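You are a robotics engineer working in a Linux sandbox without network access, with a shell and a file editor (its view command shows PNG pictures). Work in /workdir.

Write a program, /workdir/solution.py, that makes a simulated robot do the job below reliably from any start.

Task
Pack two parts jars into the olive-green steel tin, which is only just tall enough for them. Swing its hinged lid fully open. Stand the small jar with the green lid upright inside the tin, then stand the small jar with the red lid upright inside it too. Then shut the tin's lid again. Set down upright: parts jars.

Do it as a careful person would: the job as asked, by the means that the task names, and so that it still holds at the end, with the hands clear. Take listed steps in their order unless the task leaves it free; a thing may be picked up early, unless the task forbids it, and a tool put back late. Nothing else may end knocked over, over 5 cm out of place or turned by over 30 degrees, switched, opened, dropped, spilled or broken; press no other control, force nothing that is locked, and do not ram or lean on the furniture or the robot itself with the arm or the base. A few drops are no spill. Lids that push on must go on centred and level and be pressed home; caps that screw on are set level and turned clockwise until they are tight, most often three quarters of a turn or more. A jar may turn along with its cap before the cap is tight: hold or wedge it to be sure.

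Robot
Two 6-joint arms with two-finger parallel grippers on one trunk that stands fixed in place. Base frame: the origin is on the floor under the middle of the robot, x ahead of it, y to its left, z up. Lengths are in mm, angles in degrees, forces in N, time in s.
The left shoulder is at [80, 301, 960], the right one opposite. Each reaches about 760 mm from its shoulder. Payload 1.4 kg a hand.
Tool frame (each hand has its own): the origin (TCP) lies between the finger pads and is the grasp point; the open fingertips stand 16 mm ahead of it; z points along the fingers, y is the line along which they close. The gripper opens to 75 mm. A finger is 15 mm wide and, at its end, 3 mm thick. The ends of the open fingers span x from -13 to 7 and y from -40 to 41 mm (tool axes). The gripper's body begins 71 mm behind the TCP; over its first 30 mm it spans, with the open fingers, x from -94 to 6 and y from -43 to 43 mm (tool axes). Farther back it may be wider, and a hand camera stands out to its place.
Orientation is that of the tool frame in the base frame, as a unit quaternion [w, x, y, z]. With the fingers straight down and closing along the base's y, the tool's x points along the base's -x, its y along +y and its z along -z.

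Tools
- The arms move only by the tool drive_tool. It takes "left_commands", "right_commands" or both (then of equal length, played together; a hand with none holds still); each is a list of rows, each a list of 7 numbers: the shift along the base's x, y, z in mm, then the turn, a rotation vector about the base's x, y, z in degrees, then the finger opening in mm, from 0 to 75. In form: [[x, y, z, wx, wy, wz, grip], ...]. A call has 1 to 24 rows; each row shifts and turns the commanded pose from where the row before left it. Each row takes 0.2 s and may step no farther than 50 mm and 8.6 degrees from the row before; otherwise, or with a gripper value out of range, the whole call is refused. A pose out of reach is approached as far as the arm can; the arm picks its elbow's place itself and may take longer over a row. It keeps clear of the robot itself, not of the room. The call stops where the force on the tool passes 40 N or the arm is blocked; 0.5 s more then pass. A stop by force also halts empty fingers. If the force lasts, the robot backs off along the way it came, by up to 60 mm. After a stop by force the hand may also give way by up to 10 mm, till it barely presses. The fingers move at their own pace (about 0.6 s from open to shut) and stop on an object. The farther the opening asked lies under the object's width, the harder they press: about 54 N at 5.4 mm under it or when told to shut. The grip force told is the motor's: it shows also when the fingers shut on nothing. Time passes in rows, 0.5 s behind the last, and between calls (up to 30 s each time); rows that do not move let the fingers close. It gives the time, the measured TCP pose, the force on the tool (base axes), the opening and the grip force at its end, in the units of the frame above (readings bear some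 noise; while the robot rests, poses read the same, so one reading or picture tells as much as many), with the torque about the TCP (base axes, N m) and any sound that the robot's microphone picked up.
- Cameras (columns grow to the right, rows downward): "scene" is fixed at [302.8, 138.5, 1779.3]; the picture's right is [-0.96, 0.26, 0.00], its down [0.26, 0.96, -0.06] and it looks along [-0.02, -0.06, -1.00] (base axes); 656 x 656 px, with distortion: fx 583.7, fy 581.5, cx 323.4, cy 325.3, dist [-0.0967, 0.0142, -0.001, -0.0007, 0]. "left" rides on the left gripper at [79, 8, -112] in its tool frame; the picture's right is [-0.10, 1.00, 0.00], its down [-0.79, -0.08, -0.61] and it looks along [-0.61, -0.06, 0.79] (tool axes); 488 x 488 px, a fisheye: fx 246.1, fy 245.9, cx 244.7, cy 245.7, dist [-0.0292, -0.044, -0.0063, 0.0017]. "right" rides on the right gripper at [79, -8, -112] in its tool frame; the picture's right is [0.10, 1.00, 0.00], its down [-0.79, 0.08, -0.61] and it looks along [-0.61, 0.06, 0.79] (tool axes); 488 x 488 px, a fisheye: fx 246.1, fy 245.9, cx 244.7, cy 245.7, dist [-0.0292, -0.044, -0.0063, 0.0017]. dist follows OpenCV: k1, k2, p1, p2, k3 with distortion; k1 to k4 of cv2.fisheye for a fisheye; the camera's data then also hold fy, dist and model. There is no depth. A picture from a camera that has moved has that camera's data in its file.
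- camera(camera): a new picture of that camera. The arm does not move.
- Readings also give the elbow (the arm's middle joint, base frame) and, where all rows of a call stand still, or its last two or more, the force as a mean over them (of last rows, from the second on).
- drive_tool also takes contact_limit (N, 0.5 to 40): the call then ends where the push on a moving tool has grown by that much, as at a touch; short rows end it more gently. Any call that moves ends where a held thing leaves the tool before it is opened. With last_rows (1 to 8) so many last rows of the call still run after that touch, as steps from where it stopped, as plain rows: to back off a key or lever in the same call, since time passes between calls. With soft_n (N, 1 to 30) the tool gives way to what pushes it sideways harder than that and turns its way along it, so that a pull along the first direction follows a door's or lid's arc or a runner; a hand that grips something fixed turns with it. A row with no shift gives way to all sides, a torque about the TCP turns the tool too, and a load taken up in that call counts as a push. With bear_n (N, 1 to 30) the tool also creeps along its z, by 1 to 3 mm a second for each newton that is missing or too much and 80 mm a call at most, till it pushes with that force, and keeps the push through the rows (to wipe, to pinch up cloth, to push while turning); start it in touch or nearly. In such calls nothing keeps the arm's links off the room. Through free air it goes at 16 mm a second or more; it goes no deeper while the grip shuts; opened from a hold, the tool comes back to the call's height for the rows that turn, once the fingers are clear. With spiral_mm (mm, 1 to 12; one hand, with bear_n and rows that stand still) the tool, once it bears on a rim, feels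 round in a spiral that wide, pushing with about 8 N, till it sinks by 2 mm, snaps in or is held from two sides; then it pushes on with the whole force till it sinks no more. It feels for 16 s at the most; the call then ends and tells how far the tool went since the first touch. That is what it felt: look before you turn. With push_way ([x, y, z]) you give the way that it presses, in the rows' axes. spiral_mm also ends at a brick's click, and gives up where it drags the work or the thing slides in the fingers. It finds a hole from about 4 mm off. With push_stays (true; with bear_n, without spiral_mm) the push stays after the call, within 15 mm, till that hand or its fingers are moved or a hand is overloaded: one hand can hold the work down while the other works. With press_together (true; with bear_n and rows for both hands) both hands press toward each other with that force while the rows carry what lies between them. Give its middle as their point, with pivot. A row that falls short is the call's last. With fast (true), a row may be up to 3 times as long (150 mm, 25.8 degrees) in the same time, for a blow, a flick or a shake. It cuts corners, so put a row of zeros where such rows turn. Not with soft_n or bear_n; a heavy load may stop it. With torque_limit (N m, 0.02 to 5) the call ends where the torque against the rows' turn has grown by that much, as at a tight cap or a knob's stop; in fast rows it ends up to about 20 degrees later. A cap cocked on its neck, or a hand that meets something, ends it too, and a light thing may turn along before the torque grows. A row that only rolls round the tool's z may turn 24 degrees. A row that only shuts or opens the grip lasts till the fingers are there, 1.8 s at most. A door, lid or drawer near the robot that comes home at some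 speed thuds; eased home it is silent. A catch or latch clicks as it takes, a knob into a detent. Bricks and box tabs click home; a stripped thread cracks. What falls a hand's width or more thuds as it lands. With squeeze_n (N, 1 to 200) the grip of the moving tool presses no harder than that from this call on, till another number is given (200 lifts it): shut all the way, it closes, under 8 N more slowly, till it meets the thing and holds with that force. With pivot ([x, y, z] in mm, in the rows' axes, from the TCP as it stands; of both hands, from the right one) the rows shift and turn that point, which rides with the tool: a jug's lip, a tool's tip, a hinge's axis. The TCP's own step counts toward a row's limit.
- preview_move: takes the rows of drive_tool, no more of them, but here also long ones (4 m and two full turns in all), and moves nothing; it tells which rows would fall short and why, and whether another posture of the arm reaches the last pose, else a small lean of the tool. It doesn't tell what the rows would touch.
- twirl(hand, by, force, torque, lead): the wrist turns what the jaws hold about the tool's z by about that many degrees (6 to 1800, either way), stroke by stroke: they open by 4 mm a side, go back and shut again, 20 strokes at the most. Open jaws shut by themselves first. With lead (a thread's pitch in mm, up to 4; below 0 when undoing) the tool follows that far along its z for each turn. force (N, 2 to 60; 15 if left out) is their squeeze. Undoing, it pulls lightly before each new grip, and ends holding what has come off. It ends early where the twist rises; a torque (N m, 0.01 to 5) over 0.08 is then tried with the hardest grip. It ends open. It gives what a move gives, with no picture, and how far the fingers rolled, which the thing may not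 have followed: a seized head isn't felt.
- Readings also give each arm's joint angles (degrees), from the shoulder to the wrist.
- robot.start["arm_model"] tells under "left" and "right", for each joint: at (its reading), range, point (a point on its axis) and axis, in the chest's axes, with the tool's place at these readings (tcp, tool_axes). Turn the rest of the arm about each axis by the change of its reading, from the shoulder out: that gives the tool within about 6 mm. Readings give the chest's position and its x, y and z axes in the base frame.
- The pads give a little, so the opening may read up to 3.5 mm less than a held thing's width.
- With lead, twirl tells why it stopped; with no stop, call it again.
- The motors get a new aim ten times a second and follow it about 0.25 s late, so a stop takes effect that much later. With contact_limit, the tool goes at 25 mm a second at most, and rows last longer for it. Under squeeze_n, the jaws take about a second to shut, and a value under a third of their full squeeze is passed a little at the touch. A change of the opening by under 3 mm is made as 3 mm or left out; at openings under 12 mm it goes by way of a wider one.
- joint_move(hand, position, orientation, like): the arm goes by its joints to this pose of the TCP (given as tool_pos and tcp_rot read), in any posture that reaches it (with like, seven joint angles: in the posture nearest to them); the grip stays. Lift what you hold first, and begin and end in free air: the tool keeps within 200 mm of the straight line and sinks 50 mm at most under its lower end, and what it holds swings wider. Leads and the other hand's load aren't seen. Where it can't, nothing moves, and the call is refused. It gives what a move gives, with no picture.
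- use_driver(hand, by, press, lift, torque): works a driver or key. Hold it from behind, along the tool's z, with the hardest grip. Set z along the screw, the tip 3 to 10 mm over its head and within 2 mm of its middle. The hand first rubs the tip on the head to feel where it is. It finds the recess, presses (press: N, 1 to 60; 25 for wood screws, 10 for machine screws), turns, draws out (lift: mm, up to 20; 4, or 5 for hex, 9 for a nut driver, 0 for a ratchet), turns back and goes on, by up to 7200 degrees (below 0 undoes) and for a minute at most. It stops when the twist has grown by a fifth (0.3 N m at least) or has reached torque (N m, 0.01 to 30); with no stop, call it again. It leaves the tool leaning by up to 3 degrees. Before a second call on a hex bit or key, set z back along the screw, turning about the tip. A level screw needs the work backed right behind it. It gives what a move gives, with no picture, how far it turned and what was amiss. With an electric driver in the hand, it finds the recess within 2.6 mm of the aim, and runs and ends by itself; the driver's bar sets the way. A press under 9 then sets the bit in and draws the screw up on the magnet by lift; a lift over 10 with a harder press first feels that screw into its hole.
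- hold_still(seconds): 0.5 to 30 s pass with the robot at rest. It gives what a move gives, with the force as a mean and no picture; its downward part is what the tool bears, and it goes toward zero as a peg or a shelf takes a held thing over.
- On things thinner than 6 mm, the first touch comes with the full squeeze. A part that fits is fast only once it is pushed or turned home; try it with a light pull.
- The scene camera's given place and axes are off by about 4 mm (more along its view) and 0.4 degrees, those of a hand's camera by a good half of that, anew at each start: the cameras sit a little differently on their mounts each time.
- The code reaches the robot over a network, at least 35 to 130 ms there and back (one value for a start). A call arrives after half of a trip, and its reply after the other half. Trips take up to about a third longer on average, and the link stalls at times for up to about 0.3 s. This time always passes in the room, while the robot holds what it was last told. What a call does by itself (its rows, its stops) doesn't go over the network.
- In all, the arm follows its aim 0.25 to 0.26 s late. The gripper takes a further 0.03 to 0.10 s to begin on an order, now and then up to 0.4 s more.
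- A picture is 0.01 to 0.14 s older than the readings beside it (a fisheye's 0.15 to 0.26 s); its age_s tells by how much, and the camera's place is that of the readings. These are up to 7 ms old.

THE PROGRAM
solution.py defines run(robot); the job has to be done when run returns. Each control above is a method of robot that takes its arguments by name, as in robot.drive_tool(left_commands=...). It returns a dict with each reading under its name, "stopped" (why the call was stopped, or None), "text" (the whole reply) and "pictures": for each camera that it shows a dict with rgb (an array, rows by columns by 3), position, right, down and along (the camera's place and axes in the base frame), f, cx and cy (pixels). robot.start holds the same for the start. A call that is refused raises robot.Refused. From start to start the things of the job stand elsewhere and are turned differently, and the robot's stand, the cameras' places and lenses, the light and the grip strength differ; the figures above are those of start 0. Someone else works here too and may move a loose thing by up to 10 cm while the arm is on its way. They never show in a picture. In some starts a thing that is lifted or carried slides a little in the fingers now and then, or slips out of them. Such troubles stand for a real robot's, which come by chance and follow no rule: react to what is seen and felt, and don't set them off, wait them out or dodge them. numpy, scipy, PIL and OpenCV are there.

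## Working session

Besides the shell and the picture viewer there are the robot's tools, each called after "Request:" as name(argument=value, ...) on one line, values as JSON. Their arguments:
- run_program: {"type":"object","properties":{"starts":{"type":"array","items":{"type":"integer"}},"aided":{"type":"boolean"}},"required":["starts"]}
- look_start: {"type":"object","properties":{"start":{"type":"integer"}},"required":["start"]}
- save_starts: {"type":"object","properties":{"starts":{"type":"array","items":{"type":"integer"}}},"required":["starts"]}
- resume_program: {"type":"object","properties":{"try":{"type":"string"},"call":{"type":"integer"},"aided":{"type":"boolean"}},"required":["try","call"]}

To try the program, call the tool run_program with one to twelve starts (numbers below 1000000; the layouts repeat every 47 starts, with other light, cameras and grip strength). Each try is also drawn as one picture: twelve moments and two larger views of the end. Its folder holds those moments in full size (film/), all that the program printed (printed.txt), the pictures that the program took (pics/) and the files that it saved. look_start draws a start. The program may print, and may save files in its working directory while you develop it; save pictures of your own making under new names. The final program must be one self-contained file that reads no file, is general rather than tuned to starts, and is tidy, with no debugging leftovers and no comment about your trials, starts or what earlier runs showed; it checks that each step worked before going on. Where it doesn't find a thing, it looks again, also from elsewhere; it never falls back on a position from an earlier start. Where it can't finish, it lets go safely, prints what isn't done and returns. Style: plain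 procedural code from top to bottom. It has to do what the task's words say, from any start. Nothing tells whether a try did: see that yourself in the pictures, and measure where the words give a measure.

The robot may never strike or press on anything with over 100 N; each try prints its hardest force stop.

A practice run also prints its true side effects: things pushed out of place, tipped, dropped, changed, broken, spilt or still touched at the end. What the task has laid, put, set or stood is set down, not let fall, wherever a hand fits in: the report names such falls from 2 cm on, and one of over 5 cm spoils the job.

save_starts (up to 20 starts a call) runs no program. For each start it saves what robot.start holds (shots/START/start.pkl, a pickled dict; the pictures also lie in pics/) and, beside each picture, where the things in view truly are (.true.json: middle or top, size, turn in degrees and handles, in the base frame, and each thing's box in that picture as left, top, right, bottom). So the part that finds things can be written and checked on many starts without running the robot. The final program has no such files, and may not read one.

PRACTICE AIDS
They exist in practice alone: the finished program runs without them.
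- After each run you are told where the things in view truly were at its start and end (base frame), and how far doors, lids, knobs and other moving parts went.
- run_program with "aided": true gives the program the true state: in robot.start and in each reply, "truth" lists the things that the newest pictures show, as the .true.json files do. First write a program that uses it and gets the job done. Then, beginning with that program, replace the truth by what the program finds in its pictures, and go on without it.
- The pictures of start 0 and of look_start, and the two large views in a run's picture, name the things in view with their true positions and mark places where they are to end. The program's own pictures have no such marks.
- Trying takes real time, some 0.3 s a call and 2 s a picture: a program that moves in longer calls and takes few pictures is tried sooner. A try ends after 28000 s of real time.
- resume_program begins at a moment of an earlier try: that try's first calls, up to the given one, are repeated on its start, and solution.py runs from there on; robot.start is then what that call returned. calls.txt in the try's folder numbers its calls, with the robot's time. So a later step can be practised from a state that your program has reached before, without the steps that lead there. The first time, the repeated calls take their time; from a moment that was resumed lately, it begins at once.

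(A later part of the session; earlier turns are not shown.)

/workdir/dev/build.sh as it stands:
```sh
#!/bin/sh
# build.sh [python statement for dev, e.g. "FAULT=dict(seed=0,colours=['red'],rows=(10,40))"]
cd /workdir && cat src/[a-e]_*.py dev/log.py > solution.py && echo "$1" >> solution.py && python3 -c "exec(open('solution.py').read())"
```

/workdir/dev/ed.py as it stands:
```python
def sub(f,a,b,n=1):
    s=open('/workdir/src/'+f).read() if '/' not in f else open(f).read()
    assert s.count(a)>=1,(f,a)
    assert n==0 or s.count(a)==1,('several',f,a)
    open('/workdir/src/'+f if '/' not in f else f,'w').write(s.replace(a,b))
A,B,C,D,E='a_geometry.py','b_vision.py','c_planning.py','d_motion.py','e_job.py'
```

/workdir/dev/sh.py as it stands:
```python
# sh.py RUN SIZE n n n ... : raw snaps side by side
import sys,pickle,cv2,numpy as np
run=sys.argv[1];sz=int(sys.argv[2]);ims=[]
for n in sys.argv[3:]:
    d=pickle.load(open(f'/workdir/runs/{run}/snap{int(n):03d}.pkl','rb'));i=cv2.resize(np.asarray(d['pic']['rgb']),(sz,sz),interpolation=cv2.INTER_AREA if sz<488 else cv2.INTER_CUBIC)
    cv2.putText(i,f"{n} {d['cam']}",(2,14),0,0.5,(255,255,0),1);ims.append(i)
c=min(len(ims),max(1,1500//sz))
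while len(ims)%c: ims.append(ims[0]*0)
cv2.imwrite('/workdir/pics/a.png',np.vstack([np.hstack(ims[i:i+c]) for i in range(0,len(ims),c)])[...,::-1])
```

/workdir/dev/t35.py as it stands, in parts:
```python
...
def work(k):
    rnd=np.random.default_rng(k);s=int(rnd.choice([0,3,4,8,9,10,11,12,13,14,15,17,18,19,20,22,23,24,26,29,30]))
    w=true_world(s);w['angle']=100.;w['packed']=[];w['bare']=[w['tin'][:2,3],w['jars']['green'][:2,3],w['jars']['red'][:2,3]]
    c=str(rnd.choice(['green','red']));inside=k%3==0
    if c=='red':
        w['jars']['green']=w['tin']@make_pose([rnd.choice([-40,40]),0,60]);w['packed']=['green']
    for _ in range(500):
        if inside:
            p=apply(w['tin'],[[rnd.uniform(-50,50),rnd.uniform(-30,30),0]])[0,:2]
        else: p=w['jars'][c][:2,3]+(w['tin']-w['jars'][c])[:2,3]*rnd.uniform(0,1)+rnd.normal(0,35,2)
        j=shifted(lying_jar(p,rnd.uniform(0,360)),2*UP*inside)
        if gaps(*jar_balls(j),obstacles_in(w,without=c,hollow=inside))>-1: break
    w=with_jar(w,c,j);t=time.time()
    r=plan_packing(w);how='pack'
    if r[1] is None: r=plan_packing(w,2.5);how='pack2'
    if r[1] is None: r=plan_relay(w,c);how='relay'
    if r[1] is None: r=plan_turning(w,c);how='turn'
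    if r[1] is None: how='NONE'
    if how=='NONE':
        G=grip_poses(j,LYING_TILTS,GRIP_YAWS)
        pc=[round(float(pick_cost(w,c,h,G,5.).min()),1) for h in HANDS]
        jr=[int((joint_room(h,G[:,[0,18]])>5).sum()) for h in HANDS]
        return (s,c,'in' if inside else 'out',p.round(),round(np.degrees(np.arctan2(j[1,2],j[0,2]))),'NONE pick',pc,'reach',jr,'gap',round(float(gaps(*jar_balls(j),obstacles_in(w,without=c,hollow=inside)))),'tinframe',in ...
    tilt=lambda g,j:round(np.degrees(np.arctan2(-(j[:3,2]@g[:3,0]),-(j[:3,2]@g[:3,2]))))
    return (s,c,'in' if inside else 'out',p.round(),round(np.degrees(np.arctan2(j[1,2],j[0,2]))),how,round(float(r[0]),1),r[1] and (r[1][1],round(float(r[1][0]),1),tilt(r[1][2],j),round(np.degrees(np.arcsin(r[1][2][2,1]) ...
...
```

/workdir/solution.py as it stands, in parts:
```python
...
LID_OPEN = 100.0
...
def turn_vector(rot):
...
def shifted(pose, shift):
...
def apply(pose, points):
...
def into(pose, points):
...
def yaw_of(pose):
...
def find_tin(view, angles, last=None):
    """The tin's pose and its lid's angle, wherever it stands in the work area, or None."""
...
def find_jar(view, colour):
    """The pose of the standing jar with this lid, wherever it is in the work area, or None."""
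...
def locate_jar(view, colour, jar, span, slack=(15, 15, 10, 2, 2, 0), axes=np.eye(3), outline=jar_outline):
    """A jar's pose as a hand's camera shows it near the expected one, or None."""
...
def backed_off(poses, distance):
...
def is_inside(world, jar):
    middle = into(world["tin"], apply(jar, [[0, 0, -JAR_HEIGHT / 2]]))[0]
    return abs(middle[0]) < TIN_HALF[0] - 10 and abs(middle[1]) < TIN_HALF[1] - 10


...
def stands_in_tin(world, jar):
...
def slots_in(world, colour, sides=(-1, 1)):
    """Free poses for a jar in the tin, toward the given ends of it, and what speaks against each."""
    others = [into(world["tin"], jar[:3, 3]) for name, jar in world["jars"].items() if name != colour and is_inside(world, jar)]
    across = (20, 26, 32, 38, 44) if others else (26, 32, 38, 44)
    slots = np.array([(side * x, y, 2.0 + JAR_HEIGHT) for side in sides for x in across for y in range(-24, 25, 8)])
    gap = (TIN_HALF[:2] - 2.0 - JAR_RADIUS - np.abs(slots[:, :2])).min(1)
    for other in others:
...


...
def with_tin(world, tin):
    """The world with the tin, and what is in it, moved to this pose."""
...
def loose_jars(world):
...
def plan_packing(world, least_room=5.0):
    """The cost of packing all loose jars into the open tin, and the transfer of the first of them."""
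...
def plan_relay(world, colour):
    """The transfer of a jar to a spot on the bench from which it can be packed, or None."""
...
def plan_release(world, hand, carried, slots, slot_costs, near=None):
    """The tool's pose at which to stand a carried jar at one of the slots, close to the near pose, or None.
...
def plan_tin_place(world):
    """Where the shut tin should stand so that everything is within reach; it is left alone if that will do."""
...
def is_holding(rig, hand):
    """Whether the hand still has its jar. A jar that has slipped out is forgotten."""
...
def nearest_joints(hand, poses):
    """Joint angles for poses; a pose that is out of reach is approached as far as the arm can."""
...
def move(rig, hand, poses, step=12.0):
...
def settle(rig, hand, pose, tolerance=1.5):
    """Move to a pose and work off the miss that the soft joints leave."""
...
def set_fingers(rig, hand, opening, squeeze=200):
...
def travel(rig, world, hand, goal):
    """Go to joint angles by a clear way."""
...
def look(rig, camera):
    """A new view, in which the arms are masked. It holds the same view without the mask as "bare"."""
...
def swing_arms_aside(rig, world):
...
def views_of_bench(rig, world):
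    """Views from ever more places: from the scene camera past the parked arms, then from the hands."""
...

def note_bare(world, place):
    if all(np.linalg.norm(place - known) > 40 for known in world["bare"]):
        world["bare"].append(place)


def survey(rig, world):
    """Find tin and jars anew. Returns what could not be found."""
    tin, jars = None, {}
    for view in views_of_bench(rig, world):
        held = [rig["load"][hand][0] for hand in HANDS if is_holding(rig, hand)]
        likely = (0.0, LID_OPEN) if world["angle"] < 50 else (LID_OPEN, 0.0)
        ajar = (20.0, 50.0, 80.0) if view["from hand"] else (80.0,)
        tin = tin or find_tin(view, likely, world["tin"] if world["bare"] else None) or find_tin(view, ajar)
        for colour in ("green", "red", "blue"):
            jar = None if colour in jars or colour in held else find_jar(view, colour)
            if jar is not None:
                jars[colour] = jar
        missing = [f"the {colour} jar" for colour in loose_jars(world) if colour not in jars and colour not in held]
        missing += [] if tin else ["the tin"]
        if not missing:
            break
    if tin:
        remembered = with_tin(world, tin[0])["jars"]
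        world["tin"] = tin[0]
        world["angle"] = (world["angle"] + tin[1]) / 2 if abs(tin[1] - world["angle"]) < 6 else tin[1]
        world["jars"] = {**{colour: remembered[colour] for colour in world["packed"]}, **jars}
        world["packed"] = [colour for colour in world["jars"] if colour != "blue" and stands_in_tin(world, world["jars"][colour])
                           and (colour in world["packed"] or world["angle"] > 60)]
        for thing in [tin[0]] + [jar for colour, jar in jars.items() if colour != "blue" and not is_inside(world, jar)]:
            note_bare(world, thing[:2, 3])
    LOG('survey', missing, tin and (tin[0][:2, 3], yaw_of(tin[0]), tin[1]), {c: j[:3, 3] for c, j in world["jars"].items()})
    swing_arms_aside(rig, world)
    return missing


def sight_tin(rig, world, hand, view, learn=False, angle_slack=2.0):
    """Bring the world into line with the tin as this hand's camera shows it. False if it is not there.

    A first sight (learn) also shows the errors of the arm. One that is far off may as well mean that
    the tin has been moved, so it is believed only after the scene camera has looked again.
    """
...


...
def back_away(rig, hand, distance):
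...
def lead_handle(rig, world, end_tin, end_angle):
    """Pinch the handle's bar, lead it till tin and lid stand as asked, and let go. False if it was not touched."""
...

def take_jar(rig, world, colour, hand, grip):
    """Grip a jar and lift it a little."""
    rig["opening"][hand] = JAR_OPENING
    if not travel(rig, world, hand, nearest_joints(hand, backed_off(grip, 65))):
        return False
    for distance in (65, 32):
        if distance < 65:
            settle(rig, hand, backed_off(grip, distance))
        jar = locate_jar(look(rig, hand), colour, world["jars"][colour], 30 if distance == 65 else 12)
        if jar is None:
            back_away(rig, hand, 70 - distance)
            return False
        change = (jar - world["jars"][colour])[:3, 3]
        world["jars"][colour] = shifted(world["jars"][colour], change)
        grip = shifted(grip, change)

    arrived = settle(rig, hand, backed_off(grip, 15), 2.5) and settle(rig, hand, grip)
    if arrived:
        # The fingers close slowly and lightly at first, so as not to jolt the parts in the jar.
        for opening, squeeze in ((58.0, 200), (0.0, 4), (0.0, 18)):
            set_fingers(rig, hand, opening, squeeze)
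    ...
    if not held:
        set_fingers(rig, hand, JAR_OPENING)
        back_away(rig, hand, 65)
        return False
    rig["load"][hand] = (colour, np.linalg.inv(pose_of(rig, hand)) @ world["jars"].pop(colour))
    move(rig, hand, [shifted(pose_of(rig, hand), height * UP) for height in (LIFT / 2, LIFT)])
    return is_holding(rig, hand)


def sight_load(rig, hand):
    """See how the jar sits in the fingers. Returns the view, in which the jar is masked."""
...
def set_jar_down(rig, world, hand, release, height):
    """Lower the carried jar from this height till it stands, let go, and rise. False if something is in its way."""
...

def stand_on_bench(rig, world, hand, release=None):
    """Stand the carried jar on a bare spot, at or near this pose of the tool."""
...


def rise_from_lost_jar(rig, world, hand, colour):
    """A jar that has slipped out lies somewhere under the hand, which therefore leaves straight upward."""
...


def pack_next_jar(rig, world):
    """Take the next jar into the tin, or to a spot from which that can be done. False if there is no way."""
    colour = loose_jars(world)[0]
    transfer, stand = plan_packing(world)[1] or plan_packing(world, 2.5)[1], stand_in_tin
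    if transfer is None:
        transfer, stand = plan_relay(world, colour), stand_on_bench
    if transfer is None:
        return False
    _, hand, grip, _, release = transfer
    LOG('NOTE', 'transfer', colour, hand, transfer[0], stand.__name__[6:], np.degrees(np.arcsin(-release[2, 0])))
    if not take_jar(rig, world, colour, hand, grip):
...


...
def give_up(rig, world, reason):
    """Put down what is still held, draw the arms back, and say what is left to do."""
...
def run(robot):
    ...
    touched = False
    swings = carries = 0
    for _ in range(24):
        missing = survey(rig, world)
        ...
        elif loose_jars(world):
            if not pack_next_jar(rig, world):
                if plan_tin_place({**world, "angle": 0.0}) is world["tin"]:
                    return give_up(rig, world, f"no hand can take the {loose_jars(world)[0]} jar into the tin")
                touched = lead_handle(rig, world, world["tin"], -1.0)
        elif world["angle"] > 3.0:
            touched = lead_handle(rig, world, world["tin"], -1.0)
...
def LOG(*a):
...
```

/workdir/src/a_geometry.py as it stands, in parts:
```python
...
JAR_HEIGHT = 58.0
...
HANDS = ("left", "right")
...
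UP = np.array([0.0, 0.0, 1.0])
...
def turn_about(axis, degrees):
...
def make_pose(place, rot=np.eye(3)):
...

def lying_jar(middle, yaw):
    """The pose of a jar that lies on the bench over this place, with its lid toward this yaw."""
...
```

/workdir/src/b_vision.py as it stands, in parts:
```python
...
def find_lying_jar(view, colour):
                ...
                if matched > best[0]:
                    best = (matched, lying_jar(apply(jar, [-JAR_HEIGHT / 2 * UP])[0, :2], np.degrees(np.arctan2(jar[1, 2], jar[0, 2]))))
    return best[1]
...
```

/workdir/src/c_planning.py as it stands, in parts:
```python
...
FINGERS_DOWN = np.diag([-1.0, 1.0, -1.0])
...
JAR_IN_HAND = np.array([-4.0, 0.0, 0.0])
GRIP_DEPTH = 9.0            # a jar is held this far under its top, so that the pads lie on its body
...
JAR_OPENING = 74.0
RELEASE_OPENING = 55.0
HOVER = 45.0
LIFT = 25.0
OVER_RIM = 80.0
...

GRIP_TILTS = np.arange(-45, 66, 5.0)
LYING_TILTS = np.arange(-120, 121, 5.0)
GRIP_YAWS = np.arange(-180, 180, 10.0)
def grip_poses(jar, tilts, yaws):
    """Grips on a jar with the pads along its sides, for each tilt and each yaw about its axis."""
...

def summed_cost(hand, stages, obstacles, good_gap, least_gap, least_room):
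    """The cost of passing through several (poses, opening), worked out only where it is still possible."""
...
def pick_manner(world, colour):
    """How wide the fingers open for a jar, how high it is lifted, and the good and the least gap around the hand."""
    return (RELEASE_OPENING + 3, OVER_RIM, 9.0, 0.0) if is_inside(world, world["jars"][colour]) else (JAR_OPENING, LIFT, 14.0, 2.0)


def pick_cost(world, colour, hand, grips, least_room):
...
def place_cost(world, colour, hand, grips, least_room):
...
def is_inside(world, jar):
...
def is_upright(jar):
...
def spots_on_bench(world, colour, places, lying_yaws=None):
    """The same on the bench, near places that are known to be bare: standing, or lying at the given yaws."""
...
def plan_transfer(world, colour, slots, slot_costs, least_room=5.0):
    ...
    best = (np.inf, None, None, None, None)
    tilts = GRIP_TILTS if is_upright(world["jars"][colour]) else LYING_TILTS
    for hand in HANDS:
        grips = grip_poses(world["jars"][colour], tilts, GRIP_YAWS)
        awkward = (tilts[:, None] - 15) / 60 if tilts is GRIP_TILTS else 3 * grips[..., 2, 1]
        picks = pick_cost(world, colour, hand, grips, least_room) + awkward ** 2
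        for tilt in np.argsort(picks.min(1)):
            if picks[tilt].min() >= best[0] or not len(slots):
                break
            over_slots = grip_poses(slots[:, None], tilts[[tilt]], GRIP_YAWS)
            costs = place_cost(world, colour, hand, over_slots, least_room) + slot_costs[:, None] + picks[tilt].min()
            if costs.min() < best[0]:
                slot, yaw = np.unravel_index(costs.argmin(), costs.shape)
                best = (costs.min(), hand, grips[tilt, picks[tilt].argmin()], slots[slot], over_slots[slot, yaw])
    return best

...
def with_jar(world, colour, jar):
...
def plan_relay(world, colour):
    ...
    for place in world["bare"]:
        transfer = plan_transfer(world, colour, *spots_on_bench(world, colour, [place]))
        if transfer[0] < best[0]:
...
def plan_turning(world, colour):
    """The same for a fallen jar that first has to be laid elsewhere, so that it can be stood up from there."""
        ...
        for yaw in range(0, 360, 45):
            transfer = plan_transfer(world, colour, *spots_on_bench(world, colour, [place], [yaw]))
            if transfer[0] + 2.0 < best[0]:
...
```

```bash
cd /workdir; python3 - <<'E'
exec(open('/workdir/dev/ed.py').read())
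s=open('/workdir/src/'+C).read()
a=s.index('GRIP_TILTS = np');b=s.index('def summed_cost')
s=s[:a]+'''def holds_at(tilts, depth, ahead):
    """Tool poses in a jar's frame, with the pads along its sides and its axis this far ahead of their middle."""
    rot = turn_about([0, -1, 0], tilts) @ FINGERS_DOWN
    return make_pose([0, 0, -depth] - rot @ (JAR_IN_HAND + [0, 0, ahead]), rot)


GRIP_TILTS = np.arange(-45, 66, 5.0)
STANDING_HOLDS = holds_at(GRIP_TILTS, GRIP_DEPTH, 0.0)
LYING_HOLDS = np.concatenate([holds_at(np.arange(-135, 136, 5.0), GRIP_DEPTH, 0.0),
                              holds_at(np.arange(-150, 151, 10.0), JAR_HEIGHT / 2, 6.0)])
SPINS = make_pose(np.zeros(3), turn_about(UP, np.arange(-180, 180, 10.0)))


'''+s[b:]
open('/workdir/src/'+C,'w').write(s)
sub(C,'''    tilts = GRIP_TILTS if is_upright(world["jars"][colour]) else LYING_TILTS
    for hand in HANDS:
        grips = grip_poses(world["jars"][colour], tilts, GRIP_YAWS)
        awkward = (tilts[:, None] - 15) / 60 if tilts is GRIP_TILTS else 3 * grips[..., 2, 1]
        picks = pick_cost(world, colour, hand, grips, least_room) + awkward ** 2
        for tilt in np.argsort(picks.min(1)):
            if picks[tilt].min() >= best[0] or not len(slots):
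                break
            over_slots = grip_poses(slots[:, None], tilts[[tilt]], GRIP_YAWS)
            costs = place_cost(world, colour, hand, over_slots, least_room) + slot_costs[:, None] + picks[tilt].min()
            if costs.min() < best[0]:
                slot, yaw = np.unravel_index(costs.argmin(), costs.shape)
                best = (costs.min(), hand, grips[tilt, picks[tilt].argmin()], slots[slot], over_slots[slot, yaw])
''','''    jar = world["jars"][colour]
    holds = STANDING_HOLDS if is_upright(jar) else LYING_HOLDS
    grips = jar @ SPINS @ holds[:, None]
    awkward = (GRIP_TILTS[:, None] - 15) / 60 if is_upright(jar) else 2 * grips[..., 2, 1]
    for hand in HANDS:
        picks = pick_cost(world, colour, hand, grips, least_room) + awkward ** 2
        for hold in np.argsort(picks.min(1)):
            if picks[hold].min() >= best[0] or not len(slots):
                break
            releases = slots[:, None] @ SPINS @ holds[hold]
            costs = place_cost(world, colour, hand, releases, least_room) + slot_costs[:, None] + picks[hold].min()
            if costs.min() < best[0]:
                slot, spin = np.unravel_index(costs.argmin(), costs.shape)
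                best = (costs.min(), hand, grips[hold, picks[hold].argmin()], slots[slot], releases[slot, spin])
''')
sub(C,'''    return (RELEASE_OPENING + 3, OVER_RIM, 9.0, 0.0) if is_inside(world, world["jars"][colour]) else (JAR_OPENING, LIFT, 14.0, 2.0)
''','''    jar = world["jars"][colour]
    if is_inside(world, jar):
        return NARROW_OPENING, OVER_RIM, 9.0, 0.0
    return (JAR_OPENING, LIFT, 14.0, 2.0) if is_upright(jar) else (NARROW_OPENING, LIFT, 12.0, 0.0)
''')
sub(C,"RELEASE_OPENING = 55.0\n","NARROW_OPENING = 58.0\nRELEASE_OPENING = 55.0\n")
sub(C,"*spots_on_bench(world, colour, [place]))","*spots_on_bench(world, colour, [place]), 2.5)")
sub(C,"*spots_on_bench(world, colour, [place], [yaw]))","*spots_on_bench(world, colour, [place], [yaw]), 2.5)")
for f in ('dev/t34.py','dev/t35.py'):
    s=open(f).read().replace("w=with_jar(w,c,j);","w=with_jar(w,c,j);w['bare']+=[] if inside else [p];").replace("grip_poses(j,LYING_TILTS,GRIP_YAWS)","j@SPINS@LYING_HOLDS[:,None]")
    open(f,'w').write(s)
E
python3 dev/t35.py | cut -c1-150;  python3 dev/t34.py | grep " in " | cut -c1-150
```

```text
14 red out [344. 138.] 152 relay 1.5 ('left', 1.4, -40, 0) 1
24 green out [ 525. -133.] -144 relay 1.1 ('right', 0.9, -50, 0) 2
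22 red out [357.  45.] -21 turn 1.0 ('right', 0.0, 110, 0) 4
20 red out [381. 103.] 0 turn 1.0 ('right', 0.0, 120, 0) 3
29 red out [351.  45.] 168 relay 1.2 ('left', 1.1, -40, 0) 1
22 green out [595. -82.] 67 NONE pick [inf, inf] reach [0, 7] gap 11 tinframe [-24. 101.]
23 red out [301.  -5.] -116 turn 1.3 ('left', 0.2, 110, 0) 7
4 green out [ 572. -119.] 53 turn 2.2 ('right', 1.0, 110, 0) 2
26 red out [319.  39.] -80 turn 1.7 ('right', 0.7, -100, 0) 2
8 red out [345. -26.] -163 pack 2.0 ('left', 2.0, 60, 0) 0
17 red out [297. 247.] 8 NONE pick [inf, inf] reach [28, 1] gap 25 tinframe [ -72. -115.]
22 red out [413. -28.] 139 pack 1.1 ('right', 1.1, 55, 0) 0
18 green out [583.   3.] 156 NONE pick [inf, inf] reach [18, 15] gap 22 tinframe [-127.   79.]
26 green out [ 520. -108.] 147 turn 1.1 ('right', 0.0, -70, 0) 4
23 green out [ 219. -323.] 165 turn 3.1 ('right', 0.8, -110, 0) 5
0 red out [177. 274.] -53 NONE pick [inf, inf] reach [31, 18] gap 57 tinframe [ 224. -141.]
15 green out [502. -92.] 1 turn 1.4 ('right', 0.2, 130, 0) 3
26 green out [ 541. -100.] -67 turn 1.4 ('right', 0.4, -70, -10) 4
19 red out [316. 132.] 26 pack 1.2 ('left', 1.2, 55, 0) 0
29 green out [518. -62.] 47 NONE pick [inf, inf] reach [0, 13] gap -1 tinframe [-99.  77.]
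17 red out [265. 227.] 109 pack 1.2 ('left', 1.2, 55, 0) 0
26 green out [ 487. -210.] -141 relay 1.1 ('right', 0.9, -50, 0) 2
3 green out [ 559. -122.] 140 turn 1.9 ('right', 0.8, -60, 0) 3
4 green out [ 509. -193.] -34 turn 1.3 ('right', 0.1, 90, 0) 3
8 red out [351.  79.] 162 relay 1.2 ('left', 1.1, -40, 0) 1
10 green out [663. -21.] -24 NONE pick [inf, inf] reach [1, 0] gap 45 tinframe [149.  72.]
17 red out [220. 187.] 15 NONE pick [inf, inf] reach [47, 13] gap 64 tinframe [  16. -156.]
19 red out [315.  93.] 126 relay 1.0 ('left', 0.9, -50, 0) 1
15 red out [239. 262.] -153 turn 2.0 ('left', 1.0, -110, 0) 3
20 green out [577. -49.] 58 NONE pick [inf, inf] reach [0, 7] gap 14 tinframe [114. -12.]
15 red out [248. 229.] 117 NONE pick [inf, inf] reach [55, 7] gap 33 tinframe [-144.   55.]
4 red out [335. -28.] 115 pack 1.5 ('right', 1.5, 60, 0) 0
0 green out [447.  51.] -124 pack 1.6 ('left', 1.3, 55, 0) 0
23 red out [223. -15.] -127 turn 3.2 ('right', 1.1, -110, 0) 2
30 red out [451.  47.] -49 turn 1.6 ('right', 0.6, -80, -10) 3
22 green out [585. -74.] 38 NONE pick [inf, inf] reach [0, 8] gap 5 tinframe [-18.  90.]
30 red out [252.  77.] -177 turn 1.5 ('left', 0.5, -110, 0) 4
12 red out [422. 127.] 23 turn 1.3 ('left', 0.3, 80, 0) 3
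15 green out [522.   8.] -170 relay 1.2 ('left', 0.9, -50, 0) 2
23 red out [222.  72.] -24 pack 1.4 ('left', 1.4, 60, 0) 0
24 red in [414.  30.] -171 NONE inf None 1
24 green in [425.  31.] -150 NONE inf None 1
14 red in [460. -95.] -5 NONE inf None 1
13 red in [476. 114.] -4 NONE inf None 1
18 green in [439.  32.] -119 NONE inf None 1
29 red in [520.  29.] 124 NONE inf None 1
26 green in [398. -10.] 30 NONE inf None 1
11 red in [414. -86.] 71 NONE inf None 1
13 green in [460. 122.] -178 NONE inf None 1
0 red in [400. 128.] 11 NONE inf None 1
4 green in [535. -12.] 118 NONE inf None 1
26 green in [403. -23.] -88 NONE inf None 1
13 green in [433. 116.] -167 NONE inf None 1
30 red in [468. -49.] 82 NONE inf None 1
3 red in [426. -56.] 133 NONE inf None 1
```

```bash
cd /workdir; python3 - <<'E'
exec(open('/workdir/dev/ed.py').read())
s=open('/workdir/src/'+E).read()
def block(s,start,end,new):
    a=s.index(start);b=s.index(end,a);return s[:a]+new+s[b:]
s=block(s,'def survey(','def sight_tin(','''def survey(rig, world):
    """Find tin and jars anew. Returns what could not be found."""
    tin, jars = None, {}
    held = [rig["load"][hand][0] for hand in HANDS if is_holding(rig, hand)]
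    for view in views_of_bench(rig, world):
        likely = (0.0, LID_OPEN) if world["angle"] < 50 else (LID_OPEN, 0.0)
        ajar = (20.0, 50.0, 80.0) if view["from hand"] else (80.0,)
        tin = tin or find_tin(view, likely, world["tin"] if world["bare"] else None) or find_tin(view, ajar)
        for colour in ("green", "red", "blue"):
            known = colour in jars or colour in held or colour in world["packed"] and (view["from hand"] or world["angle"] < 50)
            jar = None if known else find_jar(view, colour)
            if jar is not None:
                jars[colour] = jar
        missing = [f"the {colour} jar" for colour in loose_jars(world) if colour not in jars and colour not in held]
        missing += [] if tin else ["the tin"]
        if not missing:
            break
    if tin:
        # A jar that turns up in the tin has fallen in. It counts as packed only after a try to stand it there properly.
        expected = [colour for colour, jar in world["jars"].items() if stands_in_tin(world, jar)]
        remembered = with_tin(world, tin[0])["jars"]
        world["tin"] = tin[0]
        world["angle"] = (world["angle"] + tin[1]) / 2 if abs(tin[1] - world["angle"]) < 6 else tin[1]
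        world["jars"] = {**{colour: remembered[colour] for colour in world["packed"]}, **jars}
        world["packed"] = [colour for colour, jar in world["jars"].items() if colour in expected and stands_in_tin(world, jar)]
        for place in [tin[0][:3, 3]] + [middle_of(jar) for colour, jar in jars.items() if colour != "blue" and not is_inside(world, jar)]:
            if all(np.linalg.norm(place[:2] - other) > 40 for other in world["bare"]):
                world["bare"].append(place[:2])
    LOG('survey', missing, tin and (tin[0][:2, 3], yaw_of(tin[0]), tin[1]), {c: j[:3, 3] for c, j in world["jars"].items()}, world["packed"])
    swing_arms_aside(rig, world)
    return missing


''')
s=block(s,'def note_bare(','def survey(','')
s=block(s,'def take_jar(','    arrived = settle(rig, hand, backed_off(grip, 15)','''def take_jar(rig, world, colour, hand, grip):
    """Find a jar with the hand's camera, grip it, and lift it clear."""
    rig["opening"][hand], lift = pick_manner(world, colour)[:2]
    if not travel(rig, world, hand, nearest_joints(hand, backed_off(grip, 65))):
        return False
    for distance in (65, 32):
        if distance < 65:
            move(rig, hand, [backed_off(grip, 60), backed_off(grip, distance)])
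            settle(rig, hand, backed_off(grip, distance))
        known = world["jars"][colour]
        jar = locate_jar(look(rig, hand), colour, known, 45 if distance == 65 else 12)
        if jar is not None:
            yaw = turn_vector(jar[:3, :3] @ known[:3, :3].T)[2]
            world["jars"][colour] = jar = make_pose(jar[:3, 3], turn_about(UP, yaw) @ known[:3, :3])
            grip = jar @ np.linalg.inv(known) @ grip
        if jar is None or np.linalg.norm((jar - known)[:3, 3]) > 28 and np.isinf(pick_cost(world, colour, hand, grip[None], 2.5)):
            back_away(rig, hand, 70 - distance)
            return False

''')
s=s.replace('''        set_fingers(rig, hand, JAR_OPENING)
        back_away(rig, hand, 65)''','''        set_fingers(rig, hand, pick_manner(world, colour)[0])
        back_away(rig, hand, 65)''')
s=s.replace("for opening, squeeze in ((58.0, 200),","for opening, squeeze in ((NARROW_OPENING, 200),")
s=s.replace("for height in (LIFT / 2, LIFT)])","for height in np.linspace(0, lift, 5)[1:]])")
s=block(s,'def stand_on_bench(','def rise_from_lost_jar','''def put_on_bench(rig, world, hand, near=None):
    """Put the carried jar on a bare spot, at or near this pose of the tool; upright, if its hold allows."""
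    sight_load(rig, hand)
    colour, carried = rig["load"][hand]
    for lying_yaws in (None, range(0, 360, 15)):
        release = plan_release(world, hand, carried, *spots_on_bench(world, colour, world["bare"], lying_yaws), near)
        if release is not None:
            arrived = travel(rig, world, hand, nearest_joints(hand, shifted(release, 45 * UP)))
            return arrived and is_holding(rig, hand) and set_jar_down(rig, world, hand, release, 45.0)
    return False


''')
s=block(s,'    transfer, stand = plan_packing(world)[1]','    if transfer is None:\n        return False','''    transfer, stand = plan_packing(world)[1] or plan_packing(world, 2.5)[1], stand_in_tin
    if transfer is None and not stands_in_tin(world, world["jars"][colour]):
        transfer, stand = plan_relay(world, colour)[1], put_on_bench
    if transfer is None and not is_upright(world["jars"][colour]):
        transfer = plan_turning(world, colour)[1]
''')
s=s.replace('stand_on_bench','put_on_bench').replace("stand.__name__[6:]","stand.__name__")
s=s.replace('''            if not pack_next_jar(rig, world):
                if plan_tin_place({**world, "angle": 0.0}) is world["tin"]:
                    return give_up(rig, world, f"no hand can take the {loose_jars(world)[0]} jar into the tin")
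                touched = lead_handle(rig, world, world["tin"], -1.0)
''','''            stuck = 0 if pack_next_jar(rig, world) else stuck + 1
            if stuck > 2:
                return give_up(rig, world, f"no hand can take the {loose_jars(world)[0]} jar into the tin")
            if stuck == 2 and plan_tin_place({**world, "angle": 0.0}) is not world["tin"]:
                touched = lead_handle(rig, world, world["tin"], -1.0)
''').replace("swings = carries = 0","swings = carries = stuck = 0").replace("range(24)","range(30)")
open('/workdir/src/'+E,'w').write(s)
sub(A,'''def lying_jar(''','''def middle_of(jar):
    return jar[:3, 3] - JAR_HEIGHT / 2 * jar[:3, 2]


def lying_jar(''')
sub(B,"apply(jar, [-JAR_HEIGHT / 2 * UP])[0, :2]","middle_of(jar)[:2]")
sub(C,'''into(world["tin"], apply(jar, [[0, 0, -JAR_HEIGHT / 2]]))[0]''','''into(world["tin"], middle_of(jar))''')
sub(C,'''others = [into(world["tin"], jar[:3, 3]) for name''','''others = [into(world["tin"], middle_of(jar)) for name''')
E
dev/build.sh "FAULT=dict(seed=0,colours=['green','red'],rows=(8,75))"; python3 -m pyflakes solution.py 2>&1 | head
```

```text
python3.13: No module named pyflakes
```

Request:
run_program(starts=[209540,70785,910172], aided=true)

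```text
start 209540: the program ran to its end; ended at 240 s after 132 calls; force stops 0; side effects: none; picture: runs/024_start209540/film.png
truly, at the start (base frame, mm): battery tin lid middle [465.0, -83.0, 814.0], turned to -0.0 degrees (shut 0.0, open 100.0); M5 parts jar middle [619.0, -102.0, 777.0], turned -45.0 degrees; M3 parts jar middle [378.0, 138.0, 777.0], turned -45.0 degrees; red jar lid middle [378.0, 138.0, 802.0], turned -45.0 degrees; steel battery tin middle [460.0, -80.0, 781.0], turned 60.0 degrees; green jar lid middle [619.0, -102.0, 802.0], turned -45.0 degrees; radio throttle stick middle [536.0, 262.0, 811.0], turned to -25.0 degrees (shut -25.0, open 25.0); parts dish middle [447.0, 309.0, 762.0], turned -45.0 degrees; circuit board middle [385.0, 357.0, 756.0], turned -53.0 degrees; radio yaw gimbal middle [544.0, 270.0, 788.0], turned to 0.0 degrees (shut -25.0, open 25.0); radio power button middle [574.0, 235.0, 792.0], slid to -0.0 (shut 0.0, open 2.0); radio pitch stick middle [609.0, 205.0, 814.0], turned to -0.0 degrees (shut -25.0, open 25.0); radio controller middle [579.0, 240.0, 774.0], turned -45.0 degrees; radio arm switch middle [559.0, 302.0, 803.0], turned to -20.0 degrees (shut -20.0, open 20.0); circuit board middle [332.0, 410.0, 756.0], turned -39.0 degrees; radio roll gimbal middle [609.0, 205.0, 788.0], turned to 0.0 degrees (shut -25.0, open 25.0)
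truly, at the end (base frame, mm): battery tin lid middle [463.0, -82.0, 814.0], turned to -0.0 degrees (shut 0.0, open 100.0); M5 parts jar middle [452.0, -115.0, 779.0], turned -13.0 degrees; M3 parts jar middle [486.0, -54.0, 779.0], turned 35.0 degrees; circuit board middle [332.0, 410.0, 756.0], turned -39.0 degrees; soldering iron middle [348.0, 589.0, 790.0], turned 45.0 degrees; circuit board middle [385.0, 357.0, 756.0], turned -53.0 degrees; solder wire tube middle [419.0, 501.0, 757.0], turned 25.0 degrees; iron stand middle [339.0, 580.0, 775.0], turned -45.0 degrees; soldering iron cord middle [178.0, 612.0, 756.0]; nail brush middle [484.0, 463.0, 767.0], turned 35.0 degrees; parts dish middle [447.0, 309.0, 762.0], turned -45.0 degrees; brass wool middle [477.0, 598.0, 769.0], slid to -0.0 (shut 0.0, open 7.0); brass wool tip cleaner middle [477.0, 598.0, 761.0], turned -45.0 degrees; insulating tape middle [537.0, 396.0, 759.0], turned -45.0 degrees; radio throttle stick middle [536.0, 262.0, 811.0], turned to -25.0 degrees (shut -25.0, open 25.0); radio arm switch middle [559.0, 302.0, 803.0], turned to -20.0 degrees (shut -20.0, open 20.0)
truly, parts that move: battery tin lid turns from 0 (shut) to 100 (open) degrees: -0 at the start, -0 to 98.7 on the way, -0 at the end; radio throttle stick turns from -25 (shut) to 25 (open) degrees: -25 at the start, -25 to -25 on the way, -25 at the end; radio yaw gimbal turns from -25 (shut) to 25 (open) degrees: 0 at the start, 0 to 0 on the way, 0 at the end; radio power button slides from 0 (shut) to 2 (open) mm: -0 at the start, -0 to -0 on the way, -0 at the end; radio pitch stick turns from -25 (shut) to 25 (open) degrees: -0 at the start, -0 to -0 on the way, -0 at the end; radio arm switch turns from -20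 (shut) to 20 (open) degrees: -20 at the start, -20 to -20 on the way, -20 at the end; radio roll gimbal turns from -25 (shut) to 25 (open) degrees: 0 at the start, 0 to 0 on the way, 0 at the end; brass wool slides from 0 (shut) to 7 (open) mm: -0 at the start, -0 to -0 on the way, -0 at the end
Done: both jars stand in the tin and its lid is shut.

start 70785: the program ran to its end; ended at 295 s after 155 calls; force stops 0; side effects: none; picture: runs/024_start70785/film.png
truly, at the start (base frame, mm): battery tin lid middle [451.0, -29.0, 814.0], turned to -0.0 degrees (shut 0.0, open 100.0); M5 parts jar middle [621.0, -100.0, 777.0], turned -45.0 degrees; M3 parts jar middle [380.0, 140.0, 777.0], turned -45.0 degrees; red jar lid middle [380.0, 140.0, 802.0], turned -45.0 degrees; steel battery tin middle [447.0, -25.0, 781.0], turned 51.0 degrees; radio throttle stick middle [536.0, 262.0, 811.0], turned to -25.0 degrees (shut -25.0, open 25.0); parts dish middle [447.0, 309.0, 762.0], turned -45.0 degrees; circuit board middle [385.0, 357.0, 756.0], turned -53.0 degrees; radio yaw gimbal middle [544.0, 270.0, 788.0], turned to 0.0 degrees (shut -25.0, open 25.0); radio power button middle [574.0, 235.0, 792.0], slid to -0.0 (shut 0.0, open 2.0); circuit board middle [332.0, 410.0, 756.0], turned -39.0 degrees; radio controller middle [579.0, 240.0, 774.0], turned -45.0 degrees; radio pitch stick middle [609.0, 205.0, 814.0], turned to -0.0 degrees (shut -25.0, open 25.0); radio roll gimbal middle [609.0, 205.0, 788.0], turned to 0.0 degrees (shut -25.0, open 25.0)
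truly, at the end (base frame, mm): battery tin lid middle [449.0, -28.0, 814.0], turned to -0.0 degrees (shut 0.0, open 100.0); steel battery tin top [445.0, -24.0, 752.0], turned 50.0 degrees; circuit board middle [332.0, 410.0, 756.0], turned -39.0 degrees; circuit board middle [385.0, 357.0, 756.0], turned -53.0 degrees; solder wire tube middle [419.0, 501.0, 757.0], turned 25.0 degrees; nail brush middle [484.0, 463.0, 767.0], turned 35.0 degrees; parts dish middle [447.0, 309.0, 762.0], turned -45.0 degrees; brass wool tip cleaner middle [477.0, 598.0, 761.0], turned -45.0 degrees; insulating tape middle [537.0, 396.0, 759.0], turned -45.0 degrees; radio throttle stick middle [536.0, 262.0, 811.0], turned to -25.0 degrees (shut -25.0, open 25.0); radio yaw gimbal middle [544.0, 270.0, 788.0], turned to 0.0 degrees (shut -25.0, open 25.0); radio power button middle [574.0, 235.0, 792.0], slid to -0.0 (shut 0.0, open 2.0)
truly, parts that move: battery tin lid turns from 0 (shut) to 100 (open) degrees: -0 at the start, -0 to 100 on the way, -0 at the end; radio throttle stick turns from -25 (shut) to 25 (open) degrees: -25 at the start, -25 to -25 on the way, -25 at the end; radio yaw gimbal turns from -25 (shut) to 25 (open) degrees: 0 at the start, 0 to 0 on the way, 0 at the end; radio power button slides from 0 (shut) to 2 (open) mm: -0 at the start, -0 to -0 on the way, -0 at the end; radio pitch stick turns from -25 (shut) to 25 (open) degrees: -0 at the start, -0 to -0 on the way, -0 at the end; radio roll gimbal turns from -25 (shut) to 25 (open) degrees: 0 at the start, 0 to 0 on the way, 0 at the end; soldering station switch turns from -20 (shut) to 20 (open) degrees: -20 at the start, -20 to -20 on the way, -20 at the end; brass wool slides from 0 (shut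) to 7 (open) mm: -0 at the start, -0 to -0 on the way, -0 at the end
Done: both jars stand in the tin and its lid is shut.

start 910172: the program ran to its end; ended at 242 s after 137 calls; force stops 0; side effects: screw jar3 was dropped, not set down; M5 parts jar was let fall 7 cm into its place; picture: runs/024_start910172/film.png
truly, at the start (base frame, mm): battery tin lid middle [361.0, 133.0, 814.0], turned to -0.0 degrees (shut 0.0, open 100.0); M5 parts jar middle [490.0, -51.0, 777.0], turned -45.0 degrees; M3 parts jar middle [250.0, 189.0, 777.0], turned -45.0 degrees; red jar lid middle [250.0, 189.0, 802.0], turned -45.0 degrees; steel battery tin middle [366.0, 130.0, 781.0], turned -117.0 degrees; parts dish middle [412.0, 345.0, 762.0], turned -45.0 degrees; green jar lid middle [490.0, -51.0, 802.0], turned -45.0 degrees; circuit board middle [350.0, 393.0, 756.0], turned -53.0 degrees; radio yaw gimbal middle [509.0, 306.0, 788.0], turned to 0.0 degrees (shut -25.0, open 25.0); radio power button middle [539.0, 270.0, 792.0], slid to -0.0 (shut 0.0, open 2.0); radio pitch stick middle [574.0, 241.0, 814.0], turned to -0.0 degrees (shut -25.0, open 25.0); radio controller middle [543.0, 275.0, 774.0], turned -45.0 degrees; circuit board middle [297.0, 446.0, 756.0], turned -39.0 degrees; radio roll gimbal middle [574.0, 241.0, 788.0], turned to 0.0 degrees (shut -25.0, open 25.0); insulating tape middle [502.0, 432.0, 759.0], turned -45.0 degrees; blue jar lid middle [582.0, -115.0, 802.0], turned -45.0 degrees
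truly, at the end (base frame, mm): battery tin lid middle [372.0, 132.0, 814.0], turned to -0.0 degrees (shut 0.0, open 100.0); M5 parts jar middle [349.0, 102.0, 779.0], turned 33.0 degrees; M3 parts jar middle [371.0, 162.0, 779.0], turned 22.0 degrees; circuit board middle [297.0, 446.0, 756.0], turned -39.0 degrees; soldering iron middle [313.0, 624.0, 790.0], turned 45.0 degrees; circuit board middle [350.0, 393.0, 756.0], turned -53.0 degrees; solder wire tube middle [384.0, 537.0, 757.0], turned 25.0 degrees; iron stand middle [304.0, 615.0, 775.0], turned -45.0 degrees; nail brush middle [449.0, 499.0, 767.0], turned 35.0 degrees; parts dish middle [412.0, 345.0, 762.0], turned -45.0 degrees; soldering iron cord middle [143.0, 647.0, 756.0]; radio throttle stick middle [501.0, 297.0, 811.0], turned to -25.0 degrees (shut -25.0, open 25.0); insulating tape middle [502.0, 432.0, 759.0], turned -45.0 degrees; brass wool middle [442.0, 633.0, 769.0], slid to -0.0 (shut 0.0, open 7.0); radio arm switch middle [523.0, 337.0, 803.0], turned to -20.0 degrees (shut -20.0, open 20.0); brass wool tip cleaner middle [442.0, 633.0, 761.0], turned -45.0 degrees
truly, parts that move: battery tin lid turns from 0 (shut) to 100 (open) degrees: -0 at the start, -0 to 99.1 on the way, -0 at the end; radio yaw gimbal turns from -25 (shut) to 25 (open) degrees: 0 at the start, 0 to 0 on the way, 0 at the end; radio power button slides from 0 (shut) to 2 (open) mm: -0 at the start, -0 to -0 on the way, -0 at the end; radio pitch stick turns from -25 (shut) to 25 (open) degrees: -0 at the start, -0 to -0 on the way, -0 at the end; radio roll gimbal turns from -25 (shut) to 25 (open) degrees: 0 at the start, 0 to 0 on the way, 0 at the end; brass wool slides from 0 (shut) to 7 (open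) mm: -0 at the start, -0 to -0 on the way, -0 at the end; radio throttle stick turns from -25 (shut) to 25 (open) degrees: -25 at the start, -25 to -25 on the way, -25 at the end; radio arm switch turns from -20 (shut) to 20 (open) degrees: -20 at the start, -20 to -20 on the way, -20 at the end
Done: both jars stand in the tin and its lid is shut.
```

```bash
cd /workdir; python3 dev/brief.py runs/024_*; grep -v travel runs/024_start910172/log.txt | sed -n '/FAULT drop/,+22p' | cut -c1-200
```

```text
024_start209540 [NOTE fault plan (red 9)] . S pin@29 lid=83.8 led@42 lid=98.5 . S [NOTE transfer green right 0.54 stand_in_tin 35.00] gri43.7@76 low43.7@91 . S [NOTE transfer red right 0.12 stand_in_tin 20.00] gri45.1@125 [NOTE FAULT drop (364.60 110.60 970.20) 0.00] [STOPPED the held thing left the tool ]] [NOTE joint_move] . S [NOTE transfer red right 0.36 stand_in_tin 40.00] gri43.7@167 low43.7@185 . S pin@216 led@230 [HEARD heard: thud] lid=-0.0 . S END 239.8 cpu 11.87
024_start70785 [NOTE fault plan (red 39)] . S tin?0.73/0.86@15.9 tin?0.69/0.83@19.7 pin!!@25 . . S pin@75 lid=92.7 led@91 lid=99.9 . S [NOTE transfer green right 0.54 stand_in_tin 35.00] gri45.4@125 low45.1@140 . S [NOTE transfer red right 0.20 stand_in_tin 20.00] gri45.1@174 [NOTE FAULT drop (428.90 -58.20 843.10) 0.00] [STOPPED the held thing left the tool ]] [NOTE joint_move] low!!0.00@192 . S [NOTE transfer red right 0.42 stand_in_tin 5.00] gri45.4@220 low45.4@236 . S pin@266 led@281 lid=-0.0 . S END 294.5 cpu 18.65
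024_start910172 [NOTE fault plan (green 33)] . S . S pin@47 lid=81.9 led@64 lid=98.9 . S [NOTE transfer green right 0.29 stand_in_tin 15.00] gri43.8@95 [NOTE FAULT drop (339.30 113.20 884.50) 0.00] [STOPPED the held thing left the tool ]] [NOTE joint_move] jar?0.14@112.7 low!!0.00@113 . S [NOTE transfer green right 1.03 stand_in_tin 35.00] jar?0.53@138.9 . S [NOTE transfer red left 0.18 stand_in_tin 20.00] gri46.2@171 low45.6@189 . S pin@217 led@230 lid=-0.0 . S END 242.1 cpu 14.74
 104.8 NOTE FAULT drop (339.30 113.20 884.50) 0.00
 111.1 STOPPED the held thing left the tool ]
 111.1 NOTE joint_move
 112.7 SNAP 12 right call 59
 112.7 TRUTH lid=98.9 green=[348.0, 102.0, 804.0] yaw 33.0 steel=[377.0, 130.0, 781.0] yaw -123.0 red=[250.0, 189.0, 802.0] yaw -45.0
 112.7 locate_jar green 0.14 1.00 [ 9.1 6.5 -8.5] [-4.7 1.2 0.1]
 112.7 locate_tin 0.94 0.71 [ 0.6 -0.1 0.3] [-0. -0.1 0.3] 99.25
 112.7 release 0.57
 113.9 lowered False 0.00 [-0.6 -0.7 79.1] (-3.10 -5.10 -0.70)
 124.2 SNAP 13 scene call 66
 124.2 TRUTH lid=98.9 red=[250.0, 189.0, 802.0] yaw -45.0
 124.2 survey () ([384.5 123.9] -122.46 98.96) {green:[356.9 95.1 808. ] red:[257.5 182.1 808. ] blue:[ 591.5 -122.5 808. ]} ()
 124.2 NOTE transfer green right 1.03 stand_in_tin 35.00
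 132.9 SNAP 14 right call 70
 132.9 TRUTH lid=98.9 green=[348.0, 102.0, 804.0] yaw 33.0 steel=[377.0, 130.0, 781.0] yaw -123.0 red=[250.0, 189.0, 802.0] yaw -45.0
 132.9 locate_jar green 0.81 0.98 [-9. 9.1 -0.3] [-0.6 0.1 -0. ]
 138.9 SNAP 15 right call 76
 138.9 TRUTH lid=98.9 green=[348.0, 102.0, 804.0] yaw 33.0 steel=[377.0, 130.0, 781.0] yaw -123.0 red=[250.0, 189.0, 802.0] yaw -45.0
 138.9 locate_jar green 0.53 1.00 [-1.6 0. 5.8] [-0.2 0.2 -0. ]
 148.2 SNAP 16 scene call 80
 148.2 TRUTH lid=98.9 red=[250.0, 189.0, 802.0] yaw -45.0
 148.2 survey () ([383.9 123.6] -122.60 98.62) {green:[356.8 95. 808. ] red:[257.5 182.2 808. ] blue:[ 591.5 -122.6 808. ]} (green)
 148.2 NOTE transfer red left 0.18 stand_in_tin 20.00
```

```bash
cd /workdir; grep -v travel runs/024_start70785/log.txt | sed -n '1,24p' | cut -c1-200; python3 dev/sh.py 024_start70785 490 1 2 3
```

```text
   0.0 NOTE fault plan (red 39)
   7.4 SNAP 1 scene call 3
   7.4 TRUTH lid=-0.0 red=[380.0, 140.0, 802.0] yaw -45.0
   7.4 survey () ([448.9 -32.8] -130.42 -0.12) {green:[ 616.5 -103.9 808. ] red:[377. 138.1 808. ]} ()
   7.4 tin place 1.87
  15.9 SNAP 2 right call 6
  15.9 TRUTH lid=-0.0 steel=[447.0, -25.0, 781.0] yaw 51.0 red=[380.0, 140.0, 802.0] yaw -45.0 green=[621.0, -100.0, 802.0] yaw -45.0
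  15.9 locate_tin 0.73 0.86 [-0.6 0.4 5.4] [-0.9 1.2 0.8] -0.26
  15.9 calibrate right [-0. 0.5 0.2 -1.3 -0.1 0.8]
  19.7 SNAP 3 right call 10
  19.7 TRUTH lid=-0.0 steel=[447.0, -25.0, 781.0] yaw 51.0 red=[380.0, 140.0, 802.0] yaw -45.0 green=[621.0, -100.0, 802.0] yaw -45.0
  19.7 locate_tin 0.69 0.83 [ 0.3 -1.3 0.8] [ 0. -0.2 0. ] -0.52
  25.4 pinch False 0.00 [-1.2 -0. -0.6]
  34.0 SNAP 4 scene call 17
  34.0 TRUTH lid=-0.0
  41.6 SNAP 5 scene call 20
  41.6 TRUTH lid=-0.0
  49.4 SNAP 6 left call 23
  49.4 TRUTH lid=-0.0 red=[380.0, 140.0, 802.0] yaw -45.0 steel=[447.0, -25.0, 781.0] yaw 51.0
  49.4 survey () ([441.8 -20.2] 49.20 -0.58) {green:[ 616.6 -104. 808. ] red:[376.8 138.1 808. ] blue:[ 680.9 -150.4 808. ]} ()
  54.8 tin place 1.45
  63.3 SNAP 7 left call 27
  63.3 TRUTH lid=-0.0 steel=[447.0, -25.0, 781.0] yaw 51.0 green=[621.0, -100.0, 802.0] yaw -45.0 red=[380.0, 140.0, 802.0] yaw -45.0
  63.3 locate_tin 0.94 0.91 [ 6.2 -5.3 -1.3] [ 0.7 -0.8 -0.5] -0.48
```

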